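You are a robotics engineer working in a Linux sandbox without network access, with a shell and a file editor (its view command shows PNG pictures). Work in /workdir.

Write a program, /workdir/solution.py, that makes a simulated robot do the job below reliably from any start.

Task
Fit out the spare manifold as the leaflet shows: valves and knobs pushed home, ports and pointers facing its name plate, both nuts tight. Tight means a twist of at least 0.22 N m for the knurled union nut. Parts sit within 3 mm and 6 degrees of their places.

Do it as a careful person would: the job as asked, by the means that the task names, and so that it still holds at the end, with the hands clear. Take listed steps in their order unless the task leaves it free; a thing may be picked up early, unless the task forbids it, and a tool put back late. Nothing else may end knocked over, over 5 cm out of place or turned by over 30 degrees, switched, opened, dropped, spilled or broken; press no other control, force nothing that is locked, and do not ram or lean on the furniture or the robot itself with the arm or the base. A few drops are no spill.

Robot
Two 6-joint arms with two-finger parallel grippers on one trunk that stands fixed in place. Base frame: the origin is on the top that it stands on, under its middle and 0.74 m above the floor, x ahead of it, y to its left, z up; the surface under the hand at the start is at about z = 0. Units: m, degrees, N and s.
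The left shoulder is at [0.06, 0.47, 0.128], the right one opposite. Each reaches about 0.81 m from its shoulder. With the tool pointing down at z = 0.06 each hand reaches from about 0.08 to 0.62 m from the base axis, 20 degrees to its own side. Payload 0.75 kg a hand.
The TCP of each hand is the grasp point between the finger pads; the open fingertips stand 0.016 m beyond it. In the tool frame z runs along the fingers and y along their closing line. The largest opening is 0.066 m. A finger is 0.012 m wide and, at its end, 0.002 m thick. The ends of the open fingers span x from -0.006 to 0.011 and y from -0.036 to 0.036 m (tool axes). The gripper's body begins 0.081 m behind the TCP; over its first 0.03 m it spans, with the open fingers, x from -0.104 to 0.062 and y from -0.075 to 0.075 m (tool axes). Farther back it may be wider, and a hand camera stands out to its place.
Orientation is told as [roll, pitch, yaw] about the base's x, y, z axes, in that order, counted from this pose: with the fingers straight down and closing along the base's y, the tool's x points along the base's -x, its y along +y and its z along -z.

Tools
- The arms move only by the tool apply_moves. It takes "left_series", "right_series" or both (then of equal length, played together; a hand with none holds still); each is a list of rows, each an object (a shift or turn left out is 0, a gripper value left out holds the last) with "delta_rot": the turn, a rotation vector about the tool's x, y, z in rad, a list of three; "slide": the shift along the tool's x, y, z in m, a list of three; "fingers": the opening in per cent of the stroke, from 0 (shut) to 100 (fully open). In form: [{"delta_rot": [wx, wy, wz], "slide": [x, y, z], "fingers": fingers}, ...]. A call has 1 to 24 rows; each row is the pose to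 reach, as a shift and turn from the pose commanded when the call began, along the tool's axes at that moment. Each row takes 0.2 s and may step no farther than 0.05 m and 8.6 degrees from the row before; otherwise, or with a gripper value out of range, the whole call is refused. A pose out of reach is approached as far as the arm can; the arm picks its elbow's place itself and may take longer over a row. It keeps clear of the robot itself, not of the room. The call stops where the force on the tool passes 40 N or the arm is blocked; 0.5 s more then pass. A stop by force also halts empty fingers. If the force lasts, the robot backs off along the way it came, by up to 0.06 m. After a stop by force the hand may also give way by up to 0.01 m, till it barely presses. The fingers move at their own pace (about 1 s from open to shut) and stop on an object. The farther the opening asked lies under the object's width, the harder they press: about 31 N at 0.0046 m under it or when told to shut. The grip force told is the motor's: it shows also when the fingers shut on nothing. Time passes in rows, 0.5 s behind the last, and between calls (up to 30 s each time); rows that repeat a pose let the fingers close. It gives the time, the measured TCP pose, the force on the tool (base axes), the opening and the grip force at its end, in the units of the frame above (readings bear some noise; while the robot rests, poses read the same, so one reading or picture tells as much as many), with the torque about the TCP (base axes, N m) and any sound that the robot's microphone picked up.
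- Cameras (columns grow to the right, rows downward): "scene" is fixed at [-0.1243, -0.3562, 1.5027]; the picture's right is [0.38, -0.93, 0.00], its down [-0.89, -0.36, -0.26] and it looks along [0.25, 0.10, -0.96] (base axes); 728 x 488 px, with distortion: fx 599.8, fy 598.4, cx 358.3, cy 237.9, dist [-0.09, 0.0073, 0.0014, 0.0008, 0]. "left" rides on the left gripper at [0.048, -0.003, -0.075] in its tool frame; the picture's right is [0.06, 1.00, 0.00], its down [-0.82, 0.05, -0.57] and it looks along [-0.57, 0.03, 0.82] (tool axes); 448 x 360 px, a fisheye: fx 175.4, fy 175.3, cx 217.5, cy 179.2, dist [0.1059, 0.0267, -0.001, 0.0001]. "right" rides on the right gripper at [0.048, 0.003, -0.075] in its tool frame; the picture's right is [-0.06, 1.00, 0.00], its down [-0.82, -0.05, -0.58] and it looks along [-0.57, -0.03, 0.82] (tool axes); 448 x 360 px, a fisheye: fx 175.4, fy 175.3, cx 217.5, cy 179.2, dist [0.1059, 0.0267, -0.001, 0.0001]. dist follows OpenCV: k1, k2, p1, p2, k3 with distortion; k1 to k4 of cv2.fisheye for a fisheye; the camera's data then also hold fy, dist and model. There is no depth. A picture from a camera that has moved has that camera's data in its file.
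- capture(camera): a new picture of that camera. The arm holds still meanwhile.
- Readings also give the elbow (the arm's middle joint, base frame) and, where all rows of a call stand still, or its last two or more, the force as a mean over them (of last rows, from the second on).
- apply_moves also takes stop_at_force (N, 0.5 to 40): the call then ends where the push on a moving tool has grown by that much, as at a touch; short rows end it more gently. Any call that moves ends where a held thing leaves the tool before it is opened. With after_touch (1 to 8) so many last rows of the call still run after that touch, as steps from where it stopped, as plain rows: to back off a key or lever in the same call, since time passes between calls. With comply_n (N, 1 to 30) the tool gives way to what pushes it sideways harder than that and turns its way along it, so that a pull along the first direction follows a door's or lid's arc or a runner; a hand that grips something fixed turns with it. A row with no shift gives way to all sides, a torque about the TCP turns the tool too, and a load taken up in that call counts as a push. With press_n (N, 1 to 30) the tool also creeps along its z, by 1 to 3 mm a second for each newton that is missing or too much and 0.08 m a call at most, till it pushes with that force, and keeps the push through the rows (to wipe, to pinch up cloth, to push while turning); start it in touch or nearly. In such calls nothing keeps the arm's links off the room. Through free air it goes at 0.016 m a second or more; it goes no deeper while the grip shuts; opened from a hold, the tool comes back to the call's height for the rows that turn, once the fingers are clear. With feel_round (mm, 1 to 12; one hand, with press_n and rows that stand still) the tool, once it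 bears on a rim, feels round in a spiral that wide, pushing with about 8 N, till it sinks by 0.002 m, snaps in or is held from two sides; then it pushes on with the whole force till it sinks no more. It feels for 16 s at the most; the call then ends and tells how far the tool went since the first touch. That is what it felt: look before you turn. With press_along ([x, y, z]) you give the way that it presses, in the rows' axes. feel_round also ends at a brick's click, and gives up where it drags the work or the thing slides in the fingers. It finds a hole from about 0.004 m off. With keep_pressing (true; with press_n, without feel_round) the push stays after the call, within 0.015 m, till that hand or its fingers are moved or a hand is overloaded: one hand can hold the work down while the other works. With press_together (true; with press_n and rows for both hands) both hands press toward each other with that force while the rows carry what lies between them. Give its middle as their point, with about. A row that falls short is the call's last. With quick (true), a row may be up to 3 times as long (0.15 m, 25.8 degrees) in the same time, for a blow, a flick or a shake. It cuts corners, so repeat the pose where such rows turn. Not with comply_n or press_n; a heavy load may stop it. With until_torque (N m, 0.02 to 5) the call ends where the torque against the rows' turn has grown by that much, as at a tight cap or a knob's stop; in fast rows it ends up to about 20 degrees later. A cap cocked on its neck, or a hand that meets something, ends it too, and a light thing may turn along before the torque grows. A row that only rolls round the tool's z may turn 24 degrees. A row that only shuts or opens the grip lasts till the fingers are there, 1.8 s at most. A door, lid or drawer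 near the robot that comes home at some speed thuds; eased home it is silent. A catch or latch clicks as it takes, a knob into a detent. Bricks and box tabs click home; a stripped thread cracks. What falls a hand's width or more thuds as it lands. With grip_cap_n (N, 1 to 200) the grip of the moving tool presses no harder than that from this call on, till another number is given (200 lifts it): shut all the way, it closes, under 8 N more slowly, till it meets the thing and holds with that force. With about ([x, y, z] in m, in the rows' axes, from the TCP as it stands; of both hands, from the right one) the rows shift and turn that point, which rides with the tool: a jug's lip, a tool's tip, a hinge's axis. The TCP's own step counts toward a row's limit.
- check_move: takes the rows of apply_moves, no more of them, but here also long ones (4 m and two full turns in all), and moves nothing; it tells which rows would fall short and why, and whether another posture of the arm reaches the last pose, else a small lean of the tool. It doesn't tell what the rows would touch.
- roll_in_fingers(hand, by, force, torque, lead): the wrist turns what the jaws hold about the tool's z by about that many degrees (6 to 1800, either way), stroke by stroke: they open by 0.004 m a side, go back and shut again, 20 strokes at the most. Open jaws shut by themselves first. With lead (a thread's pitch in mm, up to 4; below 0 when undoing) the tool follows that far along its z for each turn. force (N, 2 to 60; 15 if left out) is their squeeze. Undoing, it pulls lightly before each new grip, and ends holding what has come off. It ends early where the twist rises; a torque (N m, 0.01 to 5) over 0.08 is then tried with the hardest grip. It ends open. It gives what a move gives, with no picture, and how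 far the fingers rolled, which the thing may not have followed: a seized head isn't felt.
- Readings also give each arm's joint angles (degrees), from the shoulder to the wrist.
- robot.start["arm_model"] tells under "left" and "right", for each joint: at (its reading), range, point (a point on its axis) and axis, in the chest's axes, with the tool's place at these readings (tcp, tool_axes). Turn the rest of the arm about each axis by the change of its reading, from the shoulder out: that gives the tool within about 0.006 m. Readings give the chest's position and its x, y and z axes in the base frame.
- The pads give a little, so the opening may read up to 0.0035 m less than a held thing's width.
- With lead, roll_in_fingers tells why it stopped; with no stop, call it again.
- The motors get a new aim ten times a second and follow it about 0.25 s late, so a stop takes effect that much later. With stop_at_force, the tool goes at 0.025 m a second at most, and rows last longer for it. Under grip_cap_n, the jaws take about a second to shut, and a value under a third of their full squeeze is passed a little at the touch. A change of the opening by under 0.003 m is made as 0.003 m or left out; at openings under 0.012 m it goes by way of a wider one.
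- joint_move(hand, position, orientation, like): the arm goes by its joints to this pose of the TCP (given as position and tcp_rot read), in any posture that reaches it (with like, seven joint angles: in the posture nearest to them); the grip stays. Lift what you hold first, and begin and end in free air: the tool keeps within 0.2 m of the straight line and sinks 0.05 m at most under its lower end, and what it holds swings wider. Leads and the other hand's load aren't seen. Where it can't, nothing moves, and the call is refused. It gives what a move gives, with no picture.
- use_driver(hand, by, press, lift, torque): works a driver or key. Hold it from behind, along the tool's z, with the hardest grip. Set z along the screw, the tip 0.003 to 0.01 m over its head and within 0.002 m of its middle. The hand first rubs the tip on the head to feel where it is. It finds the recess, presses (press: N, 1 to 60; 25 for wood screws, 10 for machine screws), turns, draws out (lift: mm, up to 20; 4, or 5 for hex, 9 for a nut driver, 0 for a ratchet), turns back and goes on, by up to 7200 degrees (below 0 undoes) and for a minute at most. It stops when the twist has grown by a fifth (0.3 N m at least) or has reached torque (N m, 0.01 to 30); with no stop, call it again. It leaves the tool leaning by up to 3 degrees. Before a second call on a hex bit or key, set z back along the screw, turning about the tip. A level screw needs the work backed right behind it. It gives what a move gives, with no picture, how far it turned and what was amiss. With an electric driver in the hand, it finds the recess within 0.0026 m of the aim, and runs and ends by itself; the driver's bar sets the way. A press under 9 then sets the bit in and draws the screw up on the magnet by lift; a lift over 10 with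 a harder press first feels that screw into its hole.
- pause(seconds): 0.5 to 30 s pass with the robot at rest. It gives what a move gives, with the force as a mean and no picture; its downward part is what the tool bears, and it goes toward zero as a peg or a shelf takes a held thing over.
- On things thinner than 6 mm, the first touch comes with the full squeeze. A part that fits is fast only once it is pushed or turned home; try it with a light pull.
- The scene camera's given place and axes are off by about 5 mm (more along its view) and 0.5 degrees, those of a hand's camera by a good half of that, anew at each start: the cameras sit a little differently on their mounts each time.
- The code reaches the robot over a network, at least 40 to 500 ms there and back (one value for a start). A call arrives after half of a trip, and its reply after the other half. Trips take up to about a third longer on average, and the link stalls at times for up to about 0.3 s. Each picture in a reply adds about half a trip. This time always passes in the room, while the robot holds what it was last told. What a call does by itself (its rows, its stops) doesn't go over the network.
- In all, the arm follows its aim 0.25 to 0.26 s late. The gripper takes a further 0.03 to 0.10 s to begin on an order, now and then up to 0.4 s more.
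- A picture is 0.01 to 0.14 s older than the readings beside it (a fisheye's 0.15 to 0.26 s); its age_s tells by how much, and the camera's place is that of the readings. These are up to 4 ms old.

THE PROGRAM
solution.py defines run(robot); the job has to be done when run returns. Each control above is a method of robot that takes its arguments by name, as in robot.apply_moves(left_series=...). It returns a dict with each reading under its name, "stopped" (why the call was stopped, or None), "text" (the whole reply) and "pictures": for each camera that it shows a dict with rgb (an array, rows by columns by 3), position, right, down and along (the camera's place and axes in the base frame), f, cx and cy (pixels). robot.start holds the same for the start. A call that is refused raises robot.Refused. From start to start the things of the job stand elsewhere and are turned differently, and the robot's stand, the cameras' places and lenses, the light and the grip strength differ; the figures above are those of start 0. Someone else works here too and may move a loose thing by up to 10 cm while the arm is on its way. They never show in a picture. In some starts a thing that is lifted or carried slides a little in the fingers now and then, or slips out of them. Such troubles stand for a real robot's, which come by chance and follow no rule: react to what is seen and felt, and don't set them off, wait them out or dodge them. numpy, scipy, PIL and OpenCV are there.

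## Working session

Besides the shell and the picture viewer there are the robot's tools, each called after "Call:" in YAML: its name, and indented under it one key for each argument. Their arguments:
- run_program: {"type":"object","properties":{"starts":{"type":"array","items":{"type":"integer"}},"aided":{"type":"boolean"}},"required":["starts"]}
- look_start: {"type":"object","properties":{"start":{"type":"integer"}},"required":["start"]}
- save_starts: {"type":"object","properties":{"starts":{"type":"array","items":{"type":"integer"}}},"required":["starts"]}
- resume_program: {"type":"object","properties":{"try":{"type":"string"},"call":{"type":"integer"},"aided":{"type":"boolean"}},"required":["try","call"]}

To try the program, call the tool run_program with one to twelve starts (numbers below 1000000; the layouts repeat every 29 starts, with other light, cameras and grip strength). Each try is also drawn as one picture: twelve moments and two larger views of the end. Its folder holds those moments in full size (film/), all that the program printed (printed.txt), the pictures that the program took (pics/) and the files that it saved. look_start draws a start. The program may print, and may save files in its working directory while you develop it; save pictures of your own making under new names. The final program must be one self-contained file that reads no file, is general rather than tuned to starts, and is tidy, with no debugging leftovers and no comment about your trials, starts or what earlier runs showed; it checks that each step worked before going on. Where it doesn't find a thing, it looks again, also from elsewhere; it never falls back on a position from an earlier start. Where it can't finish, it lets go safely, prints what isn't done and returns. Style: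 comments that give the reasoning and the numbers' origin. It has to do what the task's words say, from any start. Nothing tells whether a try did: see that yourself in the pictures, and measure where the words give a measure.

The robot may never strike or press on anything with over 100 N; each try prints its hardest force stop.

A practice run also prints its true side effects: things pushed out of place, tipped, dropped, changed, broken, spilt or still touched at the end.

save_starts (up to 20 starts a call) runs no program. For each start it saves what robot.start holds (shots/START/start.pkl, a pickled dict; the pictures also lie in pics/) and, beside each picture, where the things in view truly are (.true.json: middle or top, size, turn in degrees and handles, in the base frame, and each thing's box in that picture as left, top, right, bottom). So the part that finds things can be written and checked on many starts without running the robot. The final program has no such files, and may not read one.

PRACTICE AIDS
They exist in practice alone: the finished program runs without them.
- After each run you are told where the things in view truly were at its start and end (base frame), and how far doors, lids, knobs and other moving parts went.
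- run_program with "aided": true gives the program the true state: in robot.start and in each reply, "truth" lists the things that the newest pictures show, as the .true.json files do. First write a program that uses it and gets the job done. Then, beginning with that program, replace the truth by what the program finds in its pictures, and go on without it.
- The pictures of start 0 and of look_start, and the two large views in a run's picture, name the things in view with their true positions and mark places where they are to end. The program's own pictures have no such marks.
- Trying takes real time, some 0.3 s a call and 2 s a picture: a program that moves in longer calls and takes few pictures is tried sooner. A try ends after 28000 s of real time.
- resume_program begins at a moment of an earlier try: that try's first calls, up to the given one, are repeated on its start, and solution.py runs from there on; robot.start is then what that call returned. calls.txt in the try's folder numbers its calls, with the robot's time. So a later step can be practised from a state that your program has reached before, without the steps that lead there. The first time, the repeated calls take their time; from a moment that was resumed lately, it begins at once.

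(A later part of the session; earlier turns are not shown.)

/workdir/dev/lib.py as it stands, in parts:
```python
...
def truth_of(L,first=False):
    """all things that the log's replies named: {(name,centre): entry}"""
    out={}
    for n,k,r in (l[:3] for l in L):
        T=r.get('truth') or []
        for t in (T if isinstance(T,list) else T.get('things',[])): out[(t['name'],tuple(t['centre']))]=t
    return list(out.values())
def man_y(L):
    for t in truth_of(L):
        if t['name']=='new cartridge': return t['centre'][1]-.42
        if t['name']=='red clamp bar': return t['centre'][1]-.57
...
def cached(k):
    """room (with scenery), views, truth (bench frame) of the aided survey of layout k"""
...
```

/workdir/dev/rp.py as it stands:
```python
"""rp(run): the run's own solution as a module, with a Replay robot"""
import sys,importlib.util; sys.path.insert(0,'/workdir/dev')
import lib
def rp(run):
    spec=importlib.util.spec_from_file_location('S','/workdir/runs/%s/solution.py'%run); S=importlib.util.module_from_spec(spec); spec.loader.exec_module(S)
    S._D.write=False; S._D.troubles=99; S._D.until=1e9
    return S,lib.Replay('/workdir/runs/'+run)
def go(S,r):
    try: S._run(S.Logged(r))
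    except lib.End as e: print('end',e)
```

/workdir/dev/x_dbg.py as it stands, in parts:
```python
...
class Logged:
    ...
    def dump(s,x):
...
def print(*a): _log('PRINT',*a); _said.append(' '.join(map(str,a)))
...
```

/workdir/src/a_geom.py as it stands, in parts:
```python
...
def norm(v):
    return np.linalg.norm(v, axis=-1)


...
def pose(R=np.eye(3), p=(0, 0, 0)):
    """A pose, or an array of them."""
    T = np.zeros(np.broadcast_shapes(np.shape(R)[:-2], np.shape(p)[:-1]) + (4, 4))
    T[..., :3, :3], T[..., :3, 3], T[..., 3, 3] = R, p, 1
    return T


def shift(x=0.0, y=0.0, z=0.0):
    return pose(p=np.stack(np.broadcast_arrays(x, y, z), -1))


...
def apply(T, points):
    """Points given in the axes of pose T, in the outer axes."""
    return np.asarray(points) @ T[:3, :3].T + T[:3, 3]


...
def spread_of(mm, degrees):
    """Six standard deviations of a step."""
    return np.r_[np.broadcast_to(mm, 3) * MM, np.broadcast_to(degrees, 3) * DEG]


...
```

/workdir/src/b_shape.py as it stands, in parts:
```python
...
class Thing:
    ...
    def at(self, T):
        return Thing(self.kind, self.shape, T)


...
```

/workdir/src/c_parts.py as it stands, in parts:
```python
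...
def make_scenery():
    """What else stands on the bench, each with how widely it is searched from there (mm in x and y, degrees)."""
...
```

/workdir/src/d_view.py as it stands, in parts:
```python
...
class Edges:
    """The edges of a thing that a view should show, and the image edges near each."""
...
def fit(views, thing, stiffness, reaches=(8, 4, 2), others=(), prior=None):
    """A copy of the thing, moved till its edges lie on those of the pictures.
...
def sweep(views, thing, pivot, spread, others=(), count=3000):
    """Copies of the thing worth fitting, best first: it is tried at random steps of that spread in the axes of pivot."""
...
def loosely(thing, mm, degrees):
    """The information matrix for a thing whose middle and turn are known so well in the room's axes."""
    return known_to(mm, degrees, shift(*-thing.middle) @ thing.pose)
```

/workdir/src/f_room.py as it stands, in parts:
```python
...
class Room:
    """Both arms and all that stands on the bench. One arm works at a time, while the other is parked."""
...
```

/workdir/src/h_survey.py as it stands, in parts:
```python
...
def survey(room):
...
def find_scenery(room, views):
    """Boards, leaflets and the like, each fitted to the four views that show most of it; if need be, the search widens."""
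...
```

View /tmp/a.png

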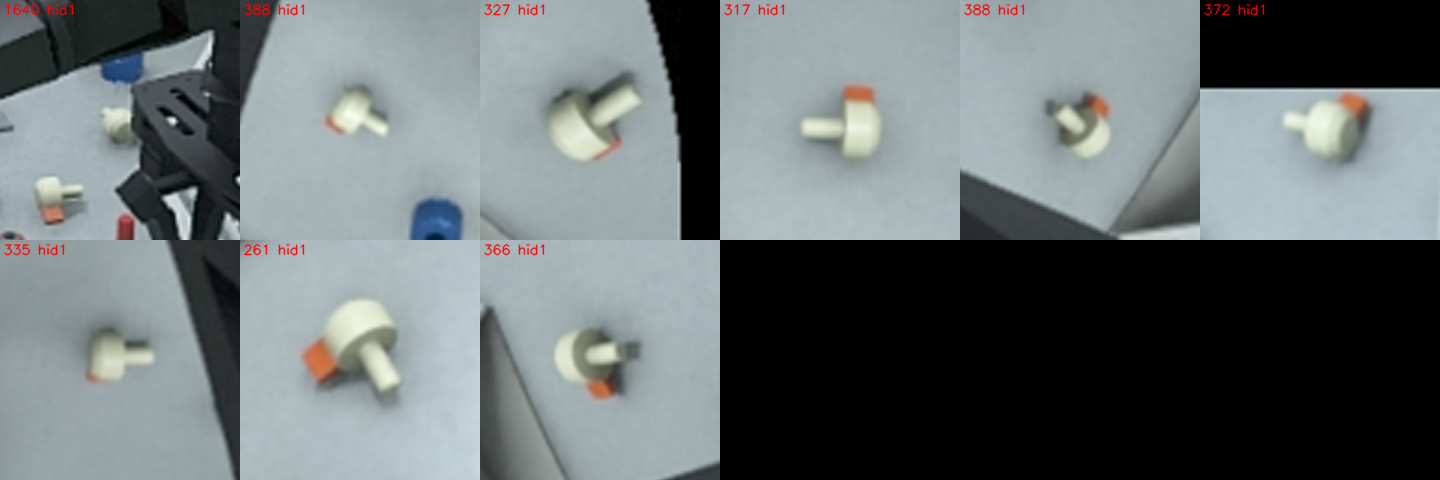

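```bash
cd /workdir/dev; sed -n 20,200p lib.py; ls ../cache | head -80 | tr '\n' ' '; du -sh ../cache ../runs; df -h /workdir | tail -1
```

```text
    for i,im in enumerate(ims):
        o=np.zeros((size[1],size[0],3),np.uint8)
        if im.size:
            f=min(size[0]/im.shape[1],size[1]/im.shape[0]); im=cv2.resize(im,None,fx=f,fy=f,interpolation=cv2.INTER_AREA if f<1 else cv2.INTER_CUBIC)[:size[1],:size[0]]; o[:im.shape[0],:im.shape[1]]=im
        if names: cv2.putText(o,str(names[i]),(3,14),0,.45,(0,0,255),1,cv2.LINE_AA)
        out.append(o)
    while len(out)%cols: out.append(np.zeros_like(out[0]))
    cv2.imwrite(path,np.vstack([np.hstack(out[i:i+cols]) for i in range(0,len(out),cols)]))
class End(BaseException): pass
class Replay:
    """Plays a log back, whatever the program asks: moves return the readings before the next capture."""
    class Refused(Exception): pass
    def __init__(s,path): s.L=load_log(path); s.start=s.L[0][2]; s.i=1
    def __getattr__(s,n):
        def f(**k):
            if s.i>=len(s.L): raise End()
            m,kk,r=s.L[s.i][:3]
            if m!=n: raise End('diverged at %d: %s vs %s'%(s.i,n,m))
            s.i+=1; return r
        return f
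class Kin:
    """A robot without physics or pictures, for trying the motion planning."""
    class Refused(Exception): pass
    def __init__(s,start):
        s.start=start; s.state=dict(start); s.t=0; s.calls=0; s.aim={}
    def _set(s,h,T):
        s.aim[h]=T; R=T[:3,:3]@about(1,np.pi); s.state=dict(s.state)
        s.state[h+'_position']=T[:3,3]; s.state[h+'_tcp_rot']=np.array([np.arctan2(R[2,1],R[2,2]),-np.arcsin(R[2,0]),np.arctan2(R[1,0],R[0,0])])/DEG
        s.state['stopped']=None; s.state['text']=''; s.state['t']=s.t; return s.state
    def joint_move(s,hand,position,orientation,like=None): s.t+=3; a,b,c=np.array(orientation)*DEG; return s._set(hand,pose(about(2,c)@about(1,b)@about(0,a)@about(1,np.pi),position))
    def pause(s,seconds): s.t+=seconds; return s.state
    def capture(s,camera): return {'pictures':{camera:s.start['pictures'][camera]}}
    def apply_moves(s,left_series=None,right_series=None,**o):
        h='left' if left_series else 'right'; rows=left_series or right_series; s.t+=.2*len(rows)+.7; s.calls+=1; last=np.eye(4)
        for r in rows:
            T=nudged(np.eye(4),np.r_[r['slide'],r['delta_rot']]); d=step_between(last,T); last=T
            assert norm(d[:3])<=.05 and (norm(d[3:])<=8.6*DEG or norm(d[3:5])<1e-4 and abs(d[5])<24*DEG),d
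            if 'fingers' in r: s.state[h+'_width']=r['fingers']*FULL_OPENING/100
        return s._set(h,s.aim[h]@last)
NAMES={'centring ring':'ring','hose nipple':'nipple','blanking plug':'plug','manifold y valve':'valve','cream stem knob':'knob','knurled union nut':'nut'}
def truth_of(L,first=False):
    """all things that the log's replies named: {(name,centre): entry}"""
    out={}
    for n,k,r in (l[:3] for l in L):
        T=r.get('truth') or []
        for t in (T if isinstance(T,list) else T.get('things',[])): out[(t['name'],tuple(t['centre']))]=t
    return list(out.values())
def man_y(L):
    for t in truth_of(L):
        if t['name']=='new cartridge': return t['centre'][1]-.42
        if t['name']=='red clamp bar': return t['centre'][1]-.57
def survey_of(path):
    r=Replay(path); room=Room(r); views=survey(room); return room,views,r.L
def layout_path(k): return glob.glob('/workdir/runs/01[567]_start%d'%k)[0]
def cached(k):
    """room (with scenery), views, truth (bench frame) of the aided survey of layout k"""
    f='/workdir/cache/%d.pkl'%k
    if not os.path.exists(f):
        room,V,L=survey_of(layout_path(k)); find_scenery(room,V); sc=room.fixed[4:]; assert len(sc)==6; tr=truth_of(L); y=man_y(L)
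        for t in tr: t['at']=np.array(t['centre'])-(.28,y,0)
        arms=[(a.base,a.errors,a.sightings,a.mount,0) for a in room.arms]
        vs=[({'rgb':v.rgb,'f':v.focal[0],'fy':v.focal[1],'cx':v.centre[0],'cy':v.centre[1],'dist':v.dist,'model':'fisheye' if v.fisheye else 'x','right':v.pose[:3,0],'down':v.pose[:3,1],'along':v.pose[:3,2],'position':v.pose[:3,3]},v.clear,[(a.shape.cones,a.shape.marks,a.pose) for a in v.arms]) for v in V]
        os.makedirs('/workdir/cache',exist_ok=True); pickle.dump((L[0][2],arms,vs,[(s.pose,s.share) for s in sc],tr),open(f,'wb'))
    start,arms,vs,sc,tr=pickle.load(open(f,'rb')); room=Room(Kin(start)); V=[]
    for a,s in zip(room.arms,arms): a.base,a.errors,a.sightings,a.mount,_=s; a.jump_to(PARKED)
    for p,c,A in vs:
        v=View(p); v.clear=c; V.append(v)
        for cones,marks,T in A: s=Shape(40); s.cones=cones; s.marks=marks; v.arms.append(Thing('arm',s,T))
    room.fixed=[MANIFOLD,Thing('mast', Shape(20).lathe([(50, 0), (50, 45), (36, 70), (36, 900)]), room.arms[0].base)]+[a.foot() for a in room.arms]
    for (t,_),(T,sh) in zip(make_scenery(),sc): t=t.at(T); t.share=sh; room.fixed.append(t)
    return room,V,tr
def plan_view(room,extra=(),s=1000):
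    im=np.full((int(.9*s),int(1.5*s),3),255,np.uint8)
    px=lambda P:np.c_[(.75-P[:,1])*s,(.5-P[:,0])*s].astype(int)
    for t in room.things()+list(extra):
        col={'valve':(0,0,0),'nut':(255,0,0),'knob':(0,160,200),'ring':(0,0,255),'plug':(0,0,160),'nipple':(0,160,0)}.get(t.kind,(150,150,150))
        for u in px(apply(t.pose,t.shape.marks[:,:3])): cv2.circle(im,tuple(map(int,u)),1,col,-1)
    for a in room.arms: cv2.circle(im,tuple(map(int,px(a.shoulder[None,:3,3])[0])),int(.6*s),(200,200,255),1)
    return im
0.pkl 1.pkl 10.pkl 11.pkl 12.pkl 13.pkl 14.pkl 15.pkl 16.pkl 17.pkl 18.pkl 19.pkl 2.pkl 20.pkl 21.pkl 22.pkl 23.pkl 24.pkl 25.pkl 26.pkl 27.pkl 28.pkl 3.pkl 4.pkl 5.pkl 6.pkl 7.pkl 8.pkl 9.pkl held_022_start29.pkl held_022_start35.pkl held_022_start37.pkl held_022_start44.pkl held_022_start48.pkl held_022_start51.pkl held_024_start59.pkl held_024_start60.pkl held_024_start61.pkl held_024_start62.pkl held_024_start63.pkl held_024_start65.pkl held_024_start96.pkl parts0.pkl parts1.pkl parts10.pkl parts11.pkl parts12.pkl parts13.pkl parts14.pkl parts15.pkl parts16.pkl parts17.pkl parts18.pkl parts19.pkl parts2.pkl parts20.pkl parts21.pkl parts22.pkl parts23.pkl parts24.pkl parts25.pkl parts26.pkl parts27.pkl parts28.pkl parts3.pkl parts4.pkl parts5.pkl parts6.pkl parts7.pkl parts8.pkl parts9.pkl 940M	../cache
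8.3G	../runs
/dev/vda        252G   11G   71G  14% /
```

```bash
cd /workdir/dev; export OMP_NUM_THREADS=1; cat > mkcache.py <<'EOF'
"""mkcache.py RUN...: cache the survey of a run under its start number"""
from rp import *
from lib import pickle,os,np,truth_of,man_y
for run in sys.argv[1:]:
    k=int(run.split('start')[1]); f='/workdir/cache/%d.pkl'%k
    if os.path.exists(f): continue
    S,r=rp(run); room=S.Room(r); V=S.survey(room); S.find_scenery(room,V); sc=room.fixed[4:]; L=r.L[:r.i]; tr=truth_of(L); y=man_y(L)
    if len(sc)!=6: print(run,'scenery',[t.kind for t in sc]); continue
    for t in tr: t['at']=np.array(t['centre'])-(.28,y,0)
    arms=[(a.base,a.errors,a.sightings,a.mount,0) for a in room.arms]
    vs=[({'rgb':v.rgb,'f':v.focal[0],'fy':v.focal[1],'cx':v.centre[0],'cy':v.centre[1],'dist':v.dist,'model':'fisheye' if v.fisheye else 'x','right':v.pose[:3,0],'down':v.pose[:3,1],'along':v.pose[:3,2],'position':v.pose[:3,3]},v.clear,[(a.shape.cones,a.shape.marks,a.pose) for a in v.arms]) for v in V]
    pickle.dump((L[0][2],arms,vs,[(s.pose,s.share) for s in sc],tr),open(f,'wb'))
EOF
R=($(cd ../runs; ls -d 02[2456]_*)); (python mkcache.py ${R[@]:0:14} & python mkcache.py ${R[@]:14}; wait); cat > t39.py <<'EOF'
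from lib import *
KS=sorted(int(os.path.basename(f)[:-4]) for f in glob.glob('/workdir/cache/[0-9]*.pkl'))
def errs(fixed,tr):
    out=[]
    for t in fixed:
        name={'board':'board','cartridge':'new cartridge','trap':'red clamp bar','leaflet':'leaflet'}[t.kind]
        c=t.middle if t.kind!='leaflet' else apply(t.pose,(.1485,0,0))
        T=[x for x in tr if name in x['name']]; x=min(T,key=lambda x:norm(x['at'][:2]-c[:2])) if T else None
        out.append((t.kind,(c-x['at'])[:2]*1e3 if x else np.zeros(2),t.share,x['at']*1e3 if x else None,x and x['yaw']))
    return out
if __name__=='__main__':
  A=[]
  for k in KS:
    start,arms,vs,sc,tr=pickle.load(open('/workdir/cache/%d.pkl'%k,'rb')); F=[]
    for (t,_),(T,sh) in zip(make_scenery(),sc): t=t.at(T); t.share=sh; F.append(t)
    A.append(errs(F,tr))
  for i in range(6):
    E=np.array([a[i][1] for a in A]); m=np.median(E,0); sh=np.array([a[i][2] for a in A]); at=np.array([a[i][3] for a in A if a[i][3] is not None])
    print(A[0][i][0],'median',m,'share pct',np.percentile(sh,[0,10,50]),'bad',[(k,e.round(),round(s,2)) for k,e,s in zip(KS,E,sh) if norm(e-m)>8],'true range',at.min(0),at.max(0),min(a[i][4] or -90 for a in A),max(a[i][4] or -90 for a in A))
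  print(sorted(round(a[4][3][1]) for a in A[:29])); print(sorted(round(a[5][3][1]) for a in A[:29]))
EOF
python t39.py
```

```text
board median [-0.54  0.33] share pct [0.64 0.67 0.74] bad [] true range [ 41. 273.  15.] [ 66. 302.  15.] -96.0 -87.0
board median [ 0.68 -0.82] share pct [0.57 0.61 0.67] bad [] true range [   4. -354.   11.] [ 147. -290.   11.] -112.0 -69.0
cartridge median [-0.09  0.4 ] share pct [0.66 0.71 0.78] bad [] true range [ -5. 420.  28.] [ -5. 420.  28.] -90.0 -90.0
trap median [-0.24  0.93] share pct [0.63 0.68 0.7 ] bad [] true range [  5. 570. 109.] [  5. 570. 109.] -90.0 -90.0
leaflet median [-7.32  0.  ] share pct [0.51 0.57 0.65] bad [(7, array([-18.,  -1.]), np.float64(0.58)), (11, array([-18.,   1.]), np.float64(0.62)), (13, array([-18.,  -0.]), np.float64(0.72)), (24, array([-18.,  -1.]), np.float64(0.67)), (47, array([ -6., 100.]), np.float64(0.51))] true range [ 314. -114.  133.] [340.  97. 133.] -93.0 -86.0
leaflet median [  0.   569.97] share pct [0.52 0.55 0.64] bad [(0, array([0., 0.]), np.float64(0.76)), (1, array([ 19., 627.]), np.float64(0.65)), (2, array([0., 0.]), np.float64(0.71)), (3, array([ 11., 479.]), np.float64(0.75)), (4, array([  7., 607.]), np.float64(0.65)), (5, array([0., 0.]), np.float64(0.8)), (6, array([ 12., 615.]), np.float64(0.62)), (8, array([ -6., 583.]), np.float64(0.57)), (9, array([-10., 578.]), np.float64(0.57)), (10, array([ -9., 576.]), np.float64(0.65)), (11, array([-10., 582.]), np.float64(0.65)), (12, array([0., 0.]), np.float64(0.57)), (13, array([-13., 558.]), np.float64(0.61)), (14, array([ -7., 583.]), np.float64(0.63)), (15, array([  2., 600.]), np.float64(0.6)), (16, array([ -9., 581.]), np.float64(0.66)), (17, array([0., 0.]), np.float64(0.64)), (18, array([  9., 721.]), np.float64(0.53)),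 (19, array([0., 0.]), np.float64(0.71)), (20, array([0., 0.]), np.float64(0.69)), (21, array([ 16., 578.]), np.float64(0.57)), (22, array([0., 0.]), np.float64(0.8)), (23, array([ -8., 578.]), np.float64(0.54)), (24, array([-11., 581.]), np.float64(0.66)), (25, array([ 16., 632.]), np.float64(0.61)), (26, array([  5., 560.]), np.float64(0.64)), (27, array([-10., 579.]), np.float64(0.59)), (28, array([ -3., 545.]), np.float64(0.6)), (29, array([0., 0.]), np.float64(0.74)), (35, array([0., 0.]), np.float64(0.66)), (37, array([ -6., 576.]), np.float64(0.59)), (38, array([0., 0.]), np.float64(0.61)), (39, array([0., 0.]), np.float64(0.65)), (40, array([-11., 582.]), np.float64(0.65)), (41, array([0., 0.]), np.float64(0.79)), (42, array([ -9., 562.]), np.float64(0.53)), (43, array([ -9., 577.]), np.float64(0.76)), (44, array([  2., 601.]), np.float64(0.52)), (45, array([ -7., 576.]), np.float64(0.64)), (46, array([0., 0.]), np.float64(0.63)), (47, array([  7., 692.]), np.float64(0.53)), (48, array([0., 0.]), np.float64(0.67)), (49, array([0., 0.]), np.float64(0.61)), (50, array([ 15., 570.]), np.float64(0.72)), (51, array([ -9., 509.]), np.float64(0.65)), (55, array([  4., 560.]), np.float64(0.64)), (57, array([ -2., 546.]), np.float64(0.59)), (59, array([ 16., 626.]), np.float64(0.66)), (60, array([0., 0.]), np.float64(0.73)), (61, array([ 13., 484.]), np.float64(0.64)), (62, array([  6., 605.]), np.float64(0.56)), (63, array([0., 0.]), np.float64(0.65)), (81, array([0., 0.]), np.float64(0.55)), (91, array([  7., 613.]), np.float64(0.71)), (96, array([ -9., 580.]), np.float64(0.68))] true range [ 314. -114.  133.] [340.  97. 133.] -93.0 -86.0Traceback (most recent call last):
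  File "/workdir/dev/t39.py", line 20, in <module>
    print(sorted(round(a[4][3][1]) for a in A[:29])); print(sorted(round(a[5][3][1]) for a in A[:29]))
          ~~~~~~^^^^^^^^^^^^^^^^^^^^^^^^^^^^^^^^^^^
  File "/workdir/dev/t39.py", line 20, in <genexpr>
    print(sorted(round(a[4][3][1]) for a in A[:29])); print(sorted(round(a[5][3][1]) for a in A[:29]))
                       ~~~~~~~^^^
TypeError: 'NoneType' object is not subscriptable
```

```bash
cd /workdir/dev; export OMP_NUM_THREADS=1; cat > t40.py <<'EOF'
from lib import *
for k in map(int,sys.argv[1:]):
    room,V,tr=cached(k); fixed=room.fixed[:8]; thing,_=make_scenery()[4]
    x=[t for t in tr if t['name']=='leaflet'][0]['at']
    for n in (4,8):
        shown=sorted(V,key=lambda view:-len(Edges(view,thing,fixed,gap=7.0).points))[:n]; out=[]
        for y in np.arange(-.15,.151,.02):
            g=thing.at(shift(0,y+.01)@thing.pose); t0=time.time()
            g=sweep(shown,g,shift(*g.middle),spread_of((12,7,.5),(.1,.1,2.5)),fixed,1000)[0]
            f=fit(shown,g,loosely(g,(8,8,1.5),(.3,.3,3)),(5,3,2),fixed); out.append('%.0f:%.2f'%(f.pose[1,3]*1e3,f.share))
        print(k,'true %.0f'%(x[1]*1e3),n,' '.join(out),'dt %.2f'%(time.time()-t0))
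EOF
python t40.py 47 18 1 42 61
```

```text
47 true -114 4 -121:0.64 -121:0.64 -121:0.64 -121:0.64 -103:0.50 -47:0.43 -14:0.50 -14:0.50 -14:0.51 0:0.40 29:0.36 90:0.38 90:0.42 90:0.38 121:0.28 121:0.28 dt 0.07
47 true -114 8 -120:0.64 -120:0.65 -120:0.65 -115:0.64 -100:0.55 -47:0.46 -14:0.48 -9:0.48 -9:0.48 0:0.42 36:0.36 92:0.35 91:0.39 91:0.40 121:0.27 147:0.30 dt 0.17
18 true -114 4 -122:0.62 -112:0.64 -112:0.64 -112:0.64 -102:0.61 -51:0.45 -14:0.49 -13:0.48 -14:0.48 27:0.36 42:0.34 91:0.42 91:0.42 91:0.41 122:0.28 122:0.29 dt 0.08
18 true -114 8 -118:0.58 -117:0.58 -117:0.58 -117:0.58 -101:0.54 -54:0.43 -15:0.45 -15:0.45 -15:0.45 27:0.36 40:0.35 99:0.35 90:0.39 90:0.38 123:0.28 137:0.30 dt 0.18
1 true -44 4 -156:0.42 -157:0.42 -113:0.39 -61:0.46 -48:0.57 -48:0.57 -48:0.57 -44:0.53 -14:0.36 60:0.39 57:0.44 57:0.44 78:0.36 127:0.38 136:0.44 136:0.44 dt 0.08
1 true -44 8 -154:0.42 -154:0.42 -111:0.42 -71:0.45 -52:0.62 -52:0.62 -52:0.61 -43:0.62 -17:0.44 56:0.47 58:0.49 58:0.49 61:0.50 126:0.40 137:0.44 163:0.46 dt 0.19
42 true 15 4 -155:0.38 -95:0.47 -90:0.49 -90:0.50 -90:0.50 -32:0.42 10:0.62 15:0.61 17:0.62 18:0.64 18:0.62 57:0.42 118:0.54 123:0.53 123:0.53 162:0.47 dt 0.08
42 true 15 8 -155:0.32 -95:0.43 -92:0.44 -92:0.44 -92:0.44 -51:0.37 9:0.59 10:0.59 10:0.60 13:0.57 19:0.56 53:0.40 120:0.46 123:0.45 124:0.45 157:0.41 dt 0.21
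61 true 97 4 -125:0.39 -115:0.43 -114:0.44 -115:0.44 -71:0.41 -27:0.42 -13:0.47 -13:0.48 -13:0.47 -13:0.48 73:0.51 89:0.65 92:0.64 92:0.64 92:0.64 138:0.55 dt 0.08
61 true 97 8 -117:0.35 -116:0.46 -119:0.40 -119:0.41 -71:0.43 -50:0.42 -19:0.51 -18:0.51 -18:0.51 4:0.47 62:0.49 88:0.62 93:0.64 94:0.64 94:0.64 139:0.56 dt 0.20
```

```bash
cd /workdir && ls src dev && wc -l src/* && cat src/h_survey.py
```

```text
dev:
ba.py
ba_finger.py
ba_man.py
ba_part.py
base.py
both.sh
build.py
calls.py
cam.py
d.sh
harvest.py
kerr.py
kerr2.py
kin.py
lag.py
lastlook.py
lib.py
man.pkl
mkcache.py
mont.py
ortho.py
poses.pkl
press.py
rp.py
shots.py
sub.py
summ.py
t1.py
t2.py
t20.py
t21.py
t22.py
t23.py
t24.py
t25.py
t26.py
t27.py
t3.py
t30.py
t31.py
t32.py
t33.py
t34.py
t35.py
t36.py
t37.py
t38.py
t39.py
t4.py
t40.py
t5.py
t6.py
t7.py
t8.py
tri.py
v.py
x1.py
x2.py
x3.py
x4.py
x5.py
x6.py
x7.py
x8.py
x9.py
x_dbg.py
x_exp.py
x_log.py
x_only.py
x_probe.py

src:
a_geom.py
b_shape.py
c_parts.py
d_view.py
e_arm.py
f_room.py
g_find.py
h_survey.py
i_plan.py
j_hand.py
k_job.py
l_run.py
   139 src/a_geom.py
   240 src/b_shape.py
    63 src/c_parts.py
   242 src/d_view.py
   332 src/e_arm.py
   132 src/f_room.py
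   258 src/g_find.py
   147 src/h_survey.py
   148 src/i_plan.py
   194 src/j_hand.py
   295 src/k_job.py
    27 src/l_run.py
  2217 total
# ---------------------------------------------------------------------------------------------
# The survey: where the manifold stands, how far the arms' readings are off, and what lies around.
# ---------------------------------------------------------------------------------------------

def find_manifold(view):
    """The manifold in the scene camera's picture; it is searched across all that both hands can reach."""
    fitted = []
    for x, y in itertools.product((0.24, 0.32), np.arange(-0.3, 0.3, 0.06)):
        guess = MANIFOLD.at(shift(x, y))
        if view.shows(view.project(guess.middle)):
            guess = sweep([view], guess, guess.pose, spread_of((28, 24, 12), (0.3, 0.3, 4)), count=1000)[0]
            fitted.append(fit([view], guess, known_to((30, 30, 8), (0.4, 0.4, 5)), (4, 2, 2)))
    return best_of(fitted)


def find_bench(room):
    """Park the arms, find the manifold and set up the bench frame; gives the scene camera's view."""
    for arm in room.arms:
        arm.jump_to(PARKED)
    for _ in range(3):
        room.link.call('pause', seconds=0.5)
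        view = View(room.link.picture('scene'))
        view.arms = [arm.body(with_hand=True) for arm in room.arms]
        seen = find_manifold(view)
        if seen.share > 0.45:
            break
    else:
        raise Trouble('the manifold was not found')
    base = inv(shift(*seen.pose[:2, 3]) @ yaw(heading(seen.pose[:3, 0])))
    for arm in room.arms:
        arm.base = base
    view.pose = inv(seen.pose) @ view.pose
    view.arms = [arm.body(with_hand=True) for arm in room.arms]
    mast = Thing('mast', Shape(20).lathe([(50, 0), (50, 45), (36, 70), (36, 900)]), base)
    room.fixed = [MANIFOLD, mast] + [arm.foot() for arm in room.arms]
    return view


def calibration_views(room, arm):
    """Look at the manifold's nearer half from five sides."""
    views = []
    for y, slant in ((0.1, 0), (0.14, 30), (0.05, 30), (0.12, 40), (0.08, 20)):
        view = room.look_at(np.array([0, arm.side * y, 0.09]), 0.22, [arm], views, slant * DEG)
        views += [view] if view else []
    return views


def bench_views(room, arm, distance, xs, ys, slant=0.0):
    """Look down on this arm's side of the bench, patch by patch in a zigzag."""
    views = []
    for column, y in enumerate(np.array(ys) * arm.side):
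        for x in xs[::(-1) ** column]:
            point = np.array([x, y, 0])
            ways = [norm(point - a.shoulder[:3, 3]) for a in (arm, room.other(arm))]
            tall = [thing for thing in room.fixed if thing.kind in ('mast', 'arm', 'leaflet')]
            if (y or ways[0] <= ways[1]) and gaps(point + 0.015 * EZ, tall) > 0:
                views.append(room.look_at(point, distance, [arm], slant=slant))
    return [view for view in views if view]


def survey(room):
    views = [find_bench(room)]
    # Nothing on the bench reaches up to the hands if they keep out of this, even 30 mm off their readings.
    unexplored = Shape().bulk((-400, -900, 0), (600, 1200, 160)).bulk((280, -900, 0), (600, 1200, 300))
    room.fixed.append(Thing('unexplored', unexplored, np.eye(4)))
    for arm in room.arms:
        own = calibration_views(room, arm) + bench_views(room, arm, 0.3, (-0.19, 0, 0.17), (0, 0.22, 0.44))
        for view in own:
            arm.place_camera(view)
        views += own
    room.fixed.pop()
    return views


def find_scenery(room, views):
    """Boards, leaflets and the like, each fitted to the four views that show most of it; if need be, the search widens."""
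    for thing, (x, y, degrees) in make_scenery():
        shown = sorted(views, key=lambda view: -len(Edges(view, thing, room.fixed, gap=7.0).points))[:4]
        fitted = []
        for wider, count in ((1, 6000), (2.5, 30000)):
            spread = spread_of((x * wider, y * wider, 0.5), (0.1, 0.1, degrees * wider))
            fitted += [fit(shown, guess, loosely(guess, (8, 8, 1.5), (0.3, 0.3, 3)), (5, 3, 2), room.fixed)
                       for guess in sweep(shown, thing, shift(*thing.middle), spread, room.fixed, count)[:4]]
            if best_of(fitted).share > 0.5:
                break
        if best_of(fitted).share > 0.4:
            room.fixed.append(best_of(fitted))


def missing(room, kinds=COUNTS):
    """Those of the kinds of which not all parts are known."""
    known = [part.kind for part in room.parts + [arm.load for arm in room.arms if arm.load]]
    return [kind for kind in kinds if known.count(kind) < COUNTS[kind]]


def close_views(room, point, distance, count):
    views = []
    for slant in (10, 30, 30)[:count]:
        view = room.look_at(point, distance, unlike=views, slant=slant * DEG)
        views += [view] if view else []
    return views


def search(room, views, low=(-0.32, -0.6), high=(0.38, 0.62)):
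    """Find the missing parts in that area of these views; a doubtful place is looked at more closely."""
    maps = {}

    def accept(part, least):
        if sureness(part) > least and missing(room, [part.kind]) and possible(part, room.things()):
            room.parts.append(part)
            for bench in maps.values():
                bench.erase(part)
            return True
        return False

    for kinds in (['valve'], ['nut'], ['knob'], ['plug', 'ring'], ['nipple']):
        doubtful = []
        for n, level in enumerate(LEVELS):
            if not missing(room, kinds):
                break
            if level not in maps:
                maps[level] = BenchMap(views, low, high, level, room.things())
            for guesses in maps[level].guesses(missing(room, kinds)):
                part = recognise(views, guesses, room.things())
                if not accept(part, 1):
                    doubtful.append((part, guesses))
                if not missing(room, kinds) or len(doubtful) >= 5 * (n + 1):
                    break
        for part, guesses in sorted(doubtful, key=lambda pair: -sureness(pair[0]))[:4]:
            if missing(room, kinds) and sureness(part) > 0.4 and possible(part, room.things()):
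                close = close_views(room, part.middle, 0.19, 2)
                accept(recognise(close, guesses, room.things(), part), 0.85)


def search_near(room, point):
    """Look for missing parts round this place; one that someone has moved is within 0.1 m."""
    point = point * (1, 1, 0)
    search(room, close_views(room, point, 0.25, 3), point[:2] - 0.17, point[:2] + 0.17)


def search_again(room):
    """Go over the whole bench anew, each time from other places and at another slant."""
    dx, dy, slant = ((0, 0.1, 0), (0.06, 0, 12 * DEG), (-0.03, 0.05, 24 * DEG))[room.searches]
    room.searches += 1
    xs, ys = np.array([-0.24, -0.09, 0.09, 0.24]) + dx, np.array([0, 0.18, 0.36]) + dy
    arms = sorted(room.arms, key=lambda arm: arm is not room.working)
    search(room, [view for arm in arms for view in bench_views(room, arm, 0.25, xs, ys, slant)])
```

```bash
cd /workdir && cat dev/t39.py dev/t40.py dev/lib.py && grep -n "def make_scenery" -A90 src/c_parts.py
```

```text
from lib import *
KS=sorted(int(os.path.basename(f)[:-4]) for f in glob.glob('/workdir/cache/[0-9]*.pkl'))
def errs(fixed,tr):
    out=[]
    for t in fixed:
        name={'board':'board','cartridge':'new cartridge','trap':'red clamp bar','leaflet':'leaflet'}[t.kind]
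        c=t.middle if t.kind!='leaflet' else apply(t.pose,(.1485,0,0))
        T=[x for x in tr if name in x['name']]; x=min(T,key=lambda x:norm(x['at'][:2]-c[:2])) if T else None
        out.append((t.kind,(c-x['at'])[:2]*1e3 if x else np.zeros(2),t.share,x['at']*1e3 if x else None,x and x['yaw']))
    return out
if __name__=='__main__':
  A=[]
  for k in KS:
    start,arms,vs,sc,tr=pickle.load(open('/workdir/cache/%d.pkl'%k,'rb')); F=[]
    for (t,_),(T,sh) in zip(make_scenery(),sc): t=t.at(T); t.share=sh; F.append(t)
    A.append(errs(F,tr))
  for i in range(6):
    E=np.array([a[i][1] for a in A]); m=np.median(E,0); sh=np.array([a[i][2] for a in A]); at=np.array([a[i][3] for a in A if a[i][3] is not None])
    print(A[0][i][0],'median',m,'share pct',np.percentile(sh,[0,10,50]),'bad',[(k,e.round(),round(s,2)) for k,e,s in zip(KS,E,sh) if norm(e-m)>8],'true range',at.min(0),at.max(0),min(a[i][4] or -90 for a in A),max(a[i][4] or -90 for a in A))
  print(sorted(round(a[4][3][1]) for a in A[:29])); print(sorted(round(a[5][3][1]) for a in A[:29]))
from lib import *
for k in map(int,sys.argv[1:]):
    room,V,tr=cached(k); fixed=room.fixed[:8]; thing,_=make_scenery()[4]
    x=[t for t in tr if t['name']=='leaflet'][0]['at']
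    for n in (4,8):
        shown=sorted(V,key=lambda view:-len(Edges(view,thing,fixed,gap=7.0).points))[:n]; out=[]
        for y in np.arange(-.15,.151,.02):
            g=thing.at(shift(0,y+.01)@thing.pose); t0=time.time()
            g=sweep(shown,g,shift(*g.middle),spread_of((12,7,.5),(.1,.1,2.5)),fixed,1000)[0]
            f=fit(shown,g,loosely(g,(8,8,1.5),(.3,.3,3)),(5,3,2),fixed); out.append('%.0f:%.2f'%(f.pose[1,3]*1e3,f.share))
        print(k,'true %.0f'%(x[1]*1e3),n,' '.join(out),'dt %.2f'%(time.time()-t0))
import sys,pickle,glob,json,time,os
sys.path.insert(0,'/workdir/dev')
for _f in sorted(glob.glob('/workdir/src/*.py')): exec(compile(open(_f).read(),_f,'exec'))
np.set_printoptions(precision=2,suppress=True,linewidth=200)
SU=spread_of(1,1)
def load_log(path):
    out=[]
    with open(path+'/log.pkl','rb') as f:
        while True:
            try: out.append(pickle.load(f))
            except EOFError: return out
def overlay(view,items,s=3,box=None,gamma=0.7,flip=False):
    im=(255*(view.rgb[...,::-1]/255.)**gamma).astype(np.uint8); im=cv2.resize(im,None,fx=s,fy=s,interpolation=cv2.INTER_CUBIC)
    for uv,col in items:
        for u in uv: cv2.circle(im,(int(round(((u[0]+.5)*s-.5)*16)),int(round(((u[1]+.5)*s-.5)*16))),12,col,-1,cv2.LINE_AA,4)
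    if box is not None: im=im[int(max(0,box[1])*s):int(box[3]*s),int(max(0,box[0])*s):int(box[2]*s)]
    return im[::-1,::-1].copy() if flip else im
def tile(ims,cols,size,path='/tmp/a.png',names=None):
    out=[]
    for i,im in enumerate(ims):
        o=np.zeros((size[1],size[0],3),np.uint8)
        if im.size:
            f=min(size[0]/im.shape[1],size[1]/im.shape[0]); im=cv2.resize(im,None,fx=f,fy=f,interpolation=cv2.INTER_AREA if f<1 else cv2.INTER_CUBIC)[:size[1],:size[0]]; o[:im.shape[0],:im.shape[1]]=im
        if names: cv2.putText(o,str(names[i]),(3,14),0,.45,(0,0,255),1,cv2.LINE_AA)
        out.append(o)
    while len(out)%cols: out.append(np.zeros_like(out[0]))
    cv2.imwrite(path,np.vstack([np.hstack(out[i:i+cols]) for i in range(0,len(out),cols)]))
class End(BaseException): pass
class Replay:
    """Plays a log back, whatever the program asks: moves return the readings before the next capture."""
    class Refused(Exception): pass
    def __init__(s,path): s.L=load_log(path); s.start=s.L[0][2]; s.i=1
    def __getattr__(s,n):
        def f(**k):
            if s.i>=len(s.L): raise End()
            m,kk,r=s.L[s.i][:3]
            if m!=n: raise End('diverged at %d: %s vs %s'%(s.i,n,m))
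            s.i+=1; return r
        return f
class Kin:
    """A robot without physics or pictures, for trying the motion planning."""
    class Refused(Exception): pass
    def __init__(s,start):
        s.start=start; s.state=dict(start); s.t=0; s.calls=0; s.aim={}
    def _set(s,h,T):
        s.aim[h]=T; R=T[:3,:3]@about(1,np.pi); s.state=dict(s.state)
        s.state[h+'_position']=T[:3,3]; s.state[h+'_tcp_rot']=np.array([np.arctan2(R[2,1],R[2,2]),-np.arcsin(R[2,0]),np.arctan2(R[1,0],R[0,0])])/DEG
        s.state['stopped']=None; s.state['text']=''; s.state['t']=s.t; return s.state
    def joint_move(s,hand,position,orientation,like=None): s.t+=3; a,b,c=np.array(orientation)*DEG; return s._set(hand,pose(about(2,c)@about(1,b)@about(0,a)@about(1,np.pi),position))
    def pause(s,seconds): s.t+=seconds; return s.state
    def capture(s,camera): return {'pictures':{camera:s.start['pictures'][camera]}}
    def apply_moves(s,left_series=None,right_series=None,**o):
        h='left' if left_series else 'right'; rows=left_series or right_series; s.t+=.2*len(rows)+.7; s.calls+=1; last=np.eye(4)
        for r in rows:
            T=nudged(np.eye(4),np.r_[r['slide'],r['delta_rot']]); d=step_between(last,T); last=T
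            assert norm(d[:3])<=.05 and (norm(d[3:])<=8.6*DEG or norm(d[3:5])<1e-4 and abs(d[5])<24*DEG),d
            if 'fingers' in r: s.state[h+'_width']=r['fingers']*FULL_OPENING/100
        return s._set(h,s.aim[h]@last)
NAMES={'centring ring':'ring','hose nipple':'nipple','blanking plug':'plug','manifold y valve':'valve','cream stem knob':'knob','knurled union nut':'nut'}
def truth_of(L,first=False):
    """all things that the log's replies named: {(name,centre): entry}"""
    out={}
    for n,k,r in (l[:3] for l in L):
        T=r.get('truth') or []
        for t in (T if isinstance(T,list) else T.get('things',[])): out[(t['name'],tuple(t['centre']))]=t
    return list(out.values())
def man_y(L):
    for t in truth_of(L):
        if t['name']=='new cartridge': return t['centre'][1]-.42
        if t['name']=='red clamp bar': return t['centre'][1]-.57
def survey_of(path):
    r=Replay(path); room=Room(r); views=survey(room); return room,views,r.L
def layout_path(k): return glob.glob('/workdir/runs/01[567]_start%d'%k)[0]
def cached(k):
    """room (with scenery), views, truth (bench frame) of the aided survey of layout k"""
    f='/workdir/cache/%d.pkl'%k
    if not os.path.exists(f):
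        room,V,L=survey_of(layout_path(k)); find_scenery(room,V); sc=room.fixed[4:]; assert len(sc)==6; tr=truth_of(L); y=man_y(L)
        for t in tr: t['at']=np.array(t['centre'])-(.28,y,0)
        arms=[(a.base,a.errors,a.sightings,a.mount,0) for a in room.arms]
        vs=[({'rgb':v.rgb,'f':v.focal[0],'fy':v.focal[1],'cx':v.centre[0],'cy':v.centre[1],'dist':v.dist,'model':'fisheye' if v.fisheye else 'x','right':v.pose[:3,0],'down':v.pose[:3,1],'along':v.pose[:3,2],'position':v.pose[:3,3]},v.clear,[(a.shape.cones,a.shape.marks,a.pose) for a in v.arms]) for v in V]
        os.makedirs('/workdir/cache',exist_ok=True); pickle.dump((L[0][2],arms,vs,[(s.pose,s.share) for s in sc],tr),open(f,'wb'))
    start,arms,vs,sc,tr=pickle.load(open(f,'rb')); room=Room(Kin(start)); V=[]
    for a,s in zip(room.arms,arms): a.base,a.errors,a.sightings,a.mount,_=s; a.jump_to(PARKED)
    for p,c,A in vs:
        v=View(p); v.clear=c; V.append(v)
        for cones,marks,T in A: s=Shape(40); s.cones=cones; s.marks=marks; v.arms.append(Thing('arm',s,T))
    room.fixed=[MANIFOLD,Thing('mast', Shape(20).lathe([(50, 0), (50, 45), (36, 70), (36, 900)]), room.arms[0].base)]+[a.foot() for a in room.arms]
    for (t,_),(T,sh) in zip(make_scenery(),sc): t=t.at(T); t.share=sh; room.fixed.append(t)
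    return room,V,tr
def plan_view(room,extra=(),s=1000):
    im=np.full((int(.9*s),int(1.5*s),3),255,np.uint8)
    px=lambda P:np.c_[(.75-P[:,1])*s,(.5-P[:,0])*s].astype(int)
    for t in room.things()+list(extra):
        col={'valve':(0,0,0),'nut':(255,0,0),'knob':(0,160,200),'ring':(0,0,255),'plug':(0,0,160),'nipple':(0,160,0)}.get(t.kind,(150,150,150))
        for u in px(apply(t.pose,t.shape.marks[:,:3])): cv2.circle(im,tuple(map(int,u)),1,col,-1)
    for a in room.arms: cv2.circle(im,tuple(map(int,px(a.shoulder[None,:3,3])[0])),int(.6*s),(200,200,255),1)
    return im
40:def make_scenery():
41-    """What else stands on the bench, each with how widely it is searched from there (mm in x and y, degrees)."""
42-    fittings = Shape(2).box((-125, -62, 0), (125, 62, 6)).box((23, -54.5, 6), (114, 54.5, 28.5))
43-    for y in (30, -30):
44-        fittings.lathe([(12, 6), (12, 15)], (-6, y, 0))
45-    pins = Shape(2).box((-110, -80, 0), (110, 80, 6))
46-    for x, y in itertools.product((-72, 28), (36, -36)):
47-        pins.lathe([(6, 6), (6, 21.5)], (x, y, 0))
48-    trap = Shape(2).box((-50, -86, 0), (50, 86, 6), DARK).box((-12, -58, 103), (12, 58, 115)).bulk((-36, -78, 6), (36, 78, 45))
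49-    trap.bulk((-30, -50, 45), (30, 50, 100))
50-    for y in (44, -44):
51-        trap.lathe([(15, 115), (15, 133)], (0, y, 0), paint=DARK)
52-    # A leaflet's own z is its sheet's normal; the sheet leans back by 36 degrees over a stand.
53-    leaflet = Shape(3).rectangle((0, -210), (297, 210), 0).bulk((0, -210, -160), (327, 210, -0.5))
54-    leaning = pitch(-54 * DEG)
55-    return [(Thing('board', fittings, shift(0.055, 0.29)), (18, 22, 6)),
56-            (Thing('board', pins, shift(0.05, -0.315)), (22, 22, 8)),
57-            (Thing('cartridge', Shape(1.5).lathe([(20, 0), (20, 55)]), shift(0, 0.42)), (25, 25, 1)),
58-            (Thing('trap', trap, shift(0, 0.57)), (20, 20, 4)),
59-            (Thing('leaflet', leaflet, shift(0.235, -0.01) @ leaning), (15, 70, 2.5)),
60-            (Thing('leaflet', leaflet, shift(0.24, 0.57) @ leaning), (15, 40, 2.5))]
61-
62-
63-MANIFOLD, SHAPES = Thing('manifold', make_manifold(), np.eye(4)), make_parts()
```

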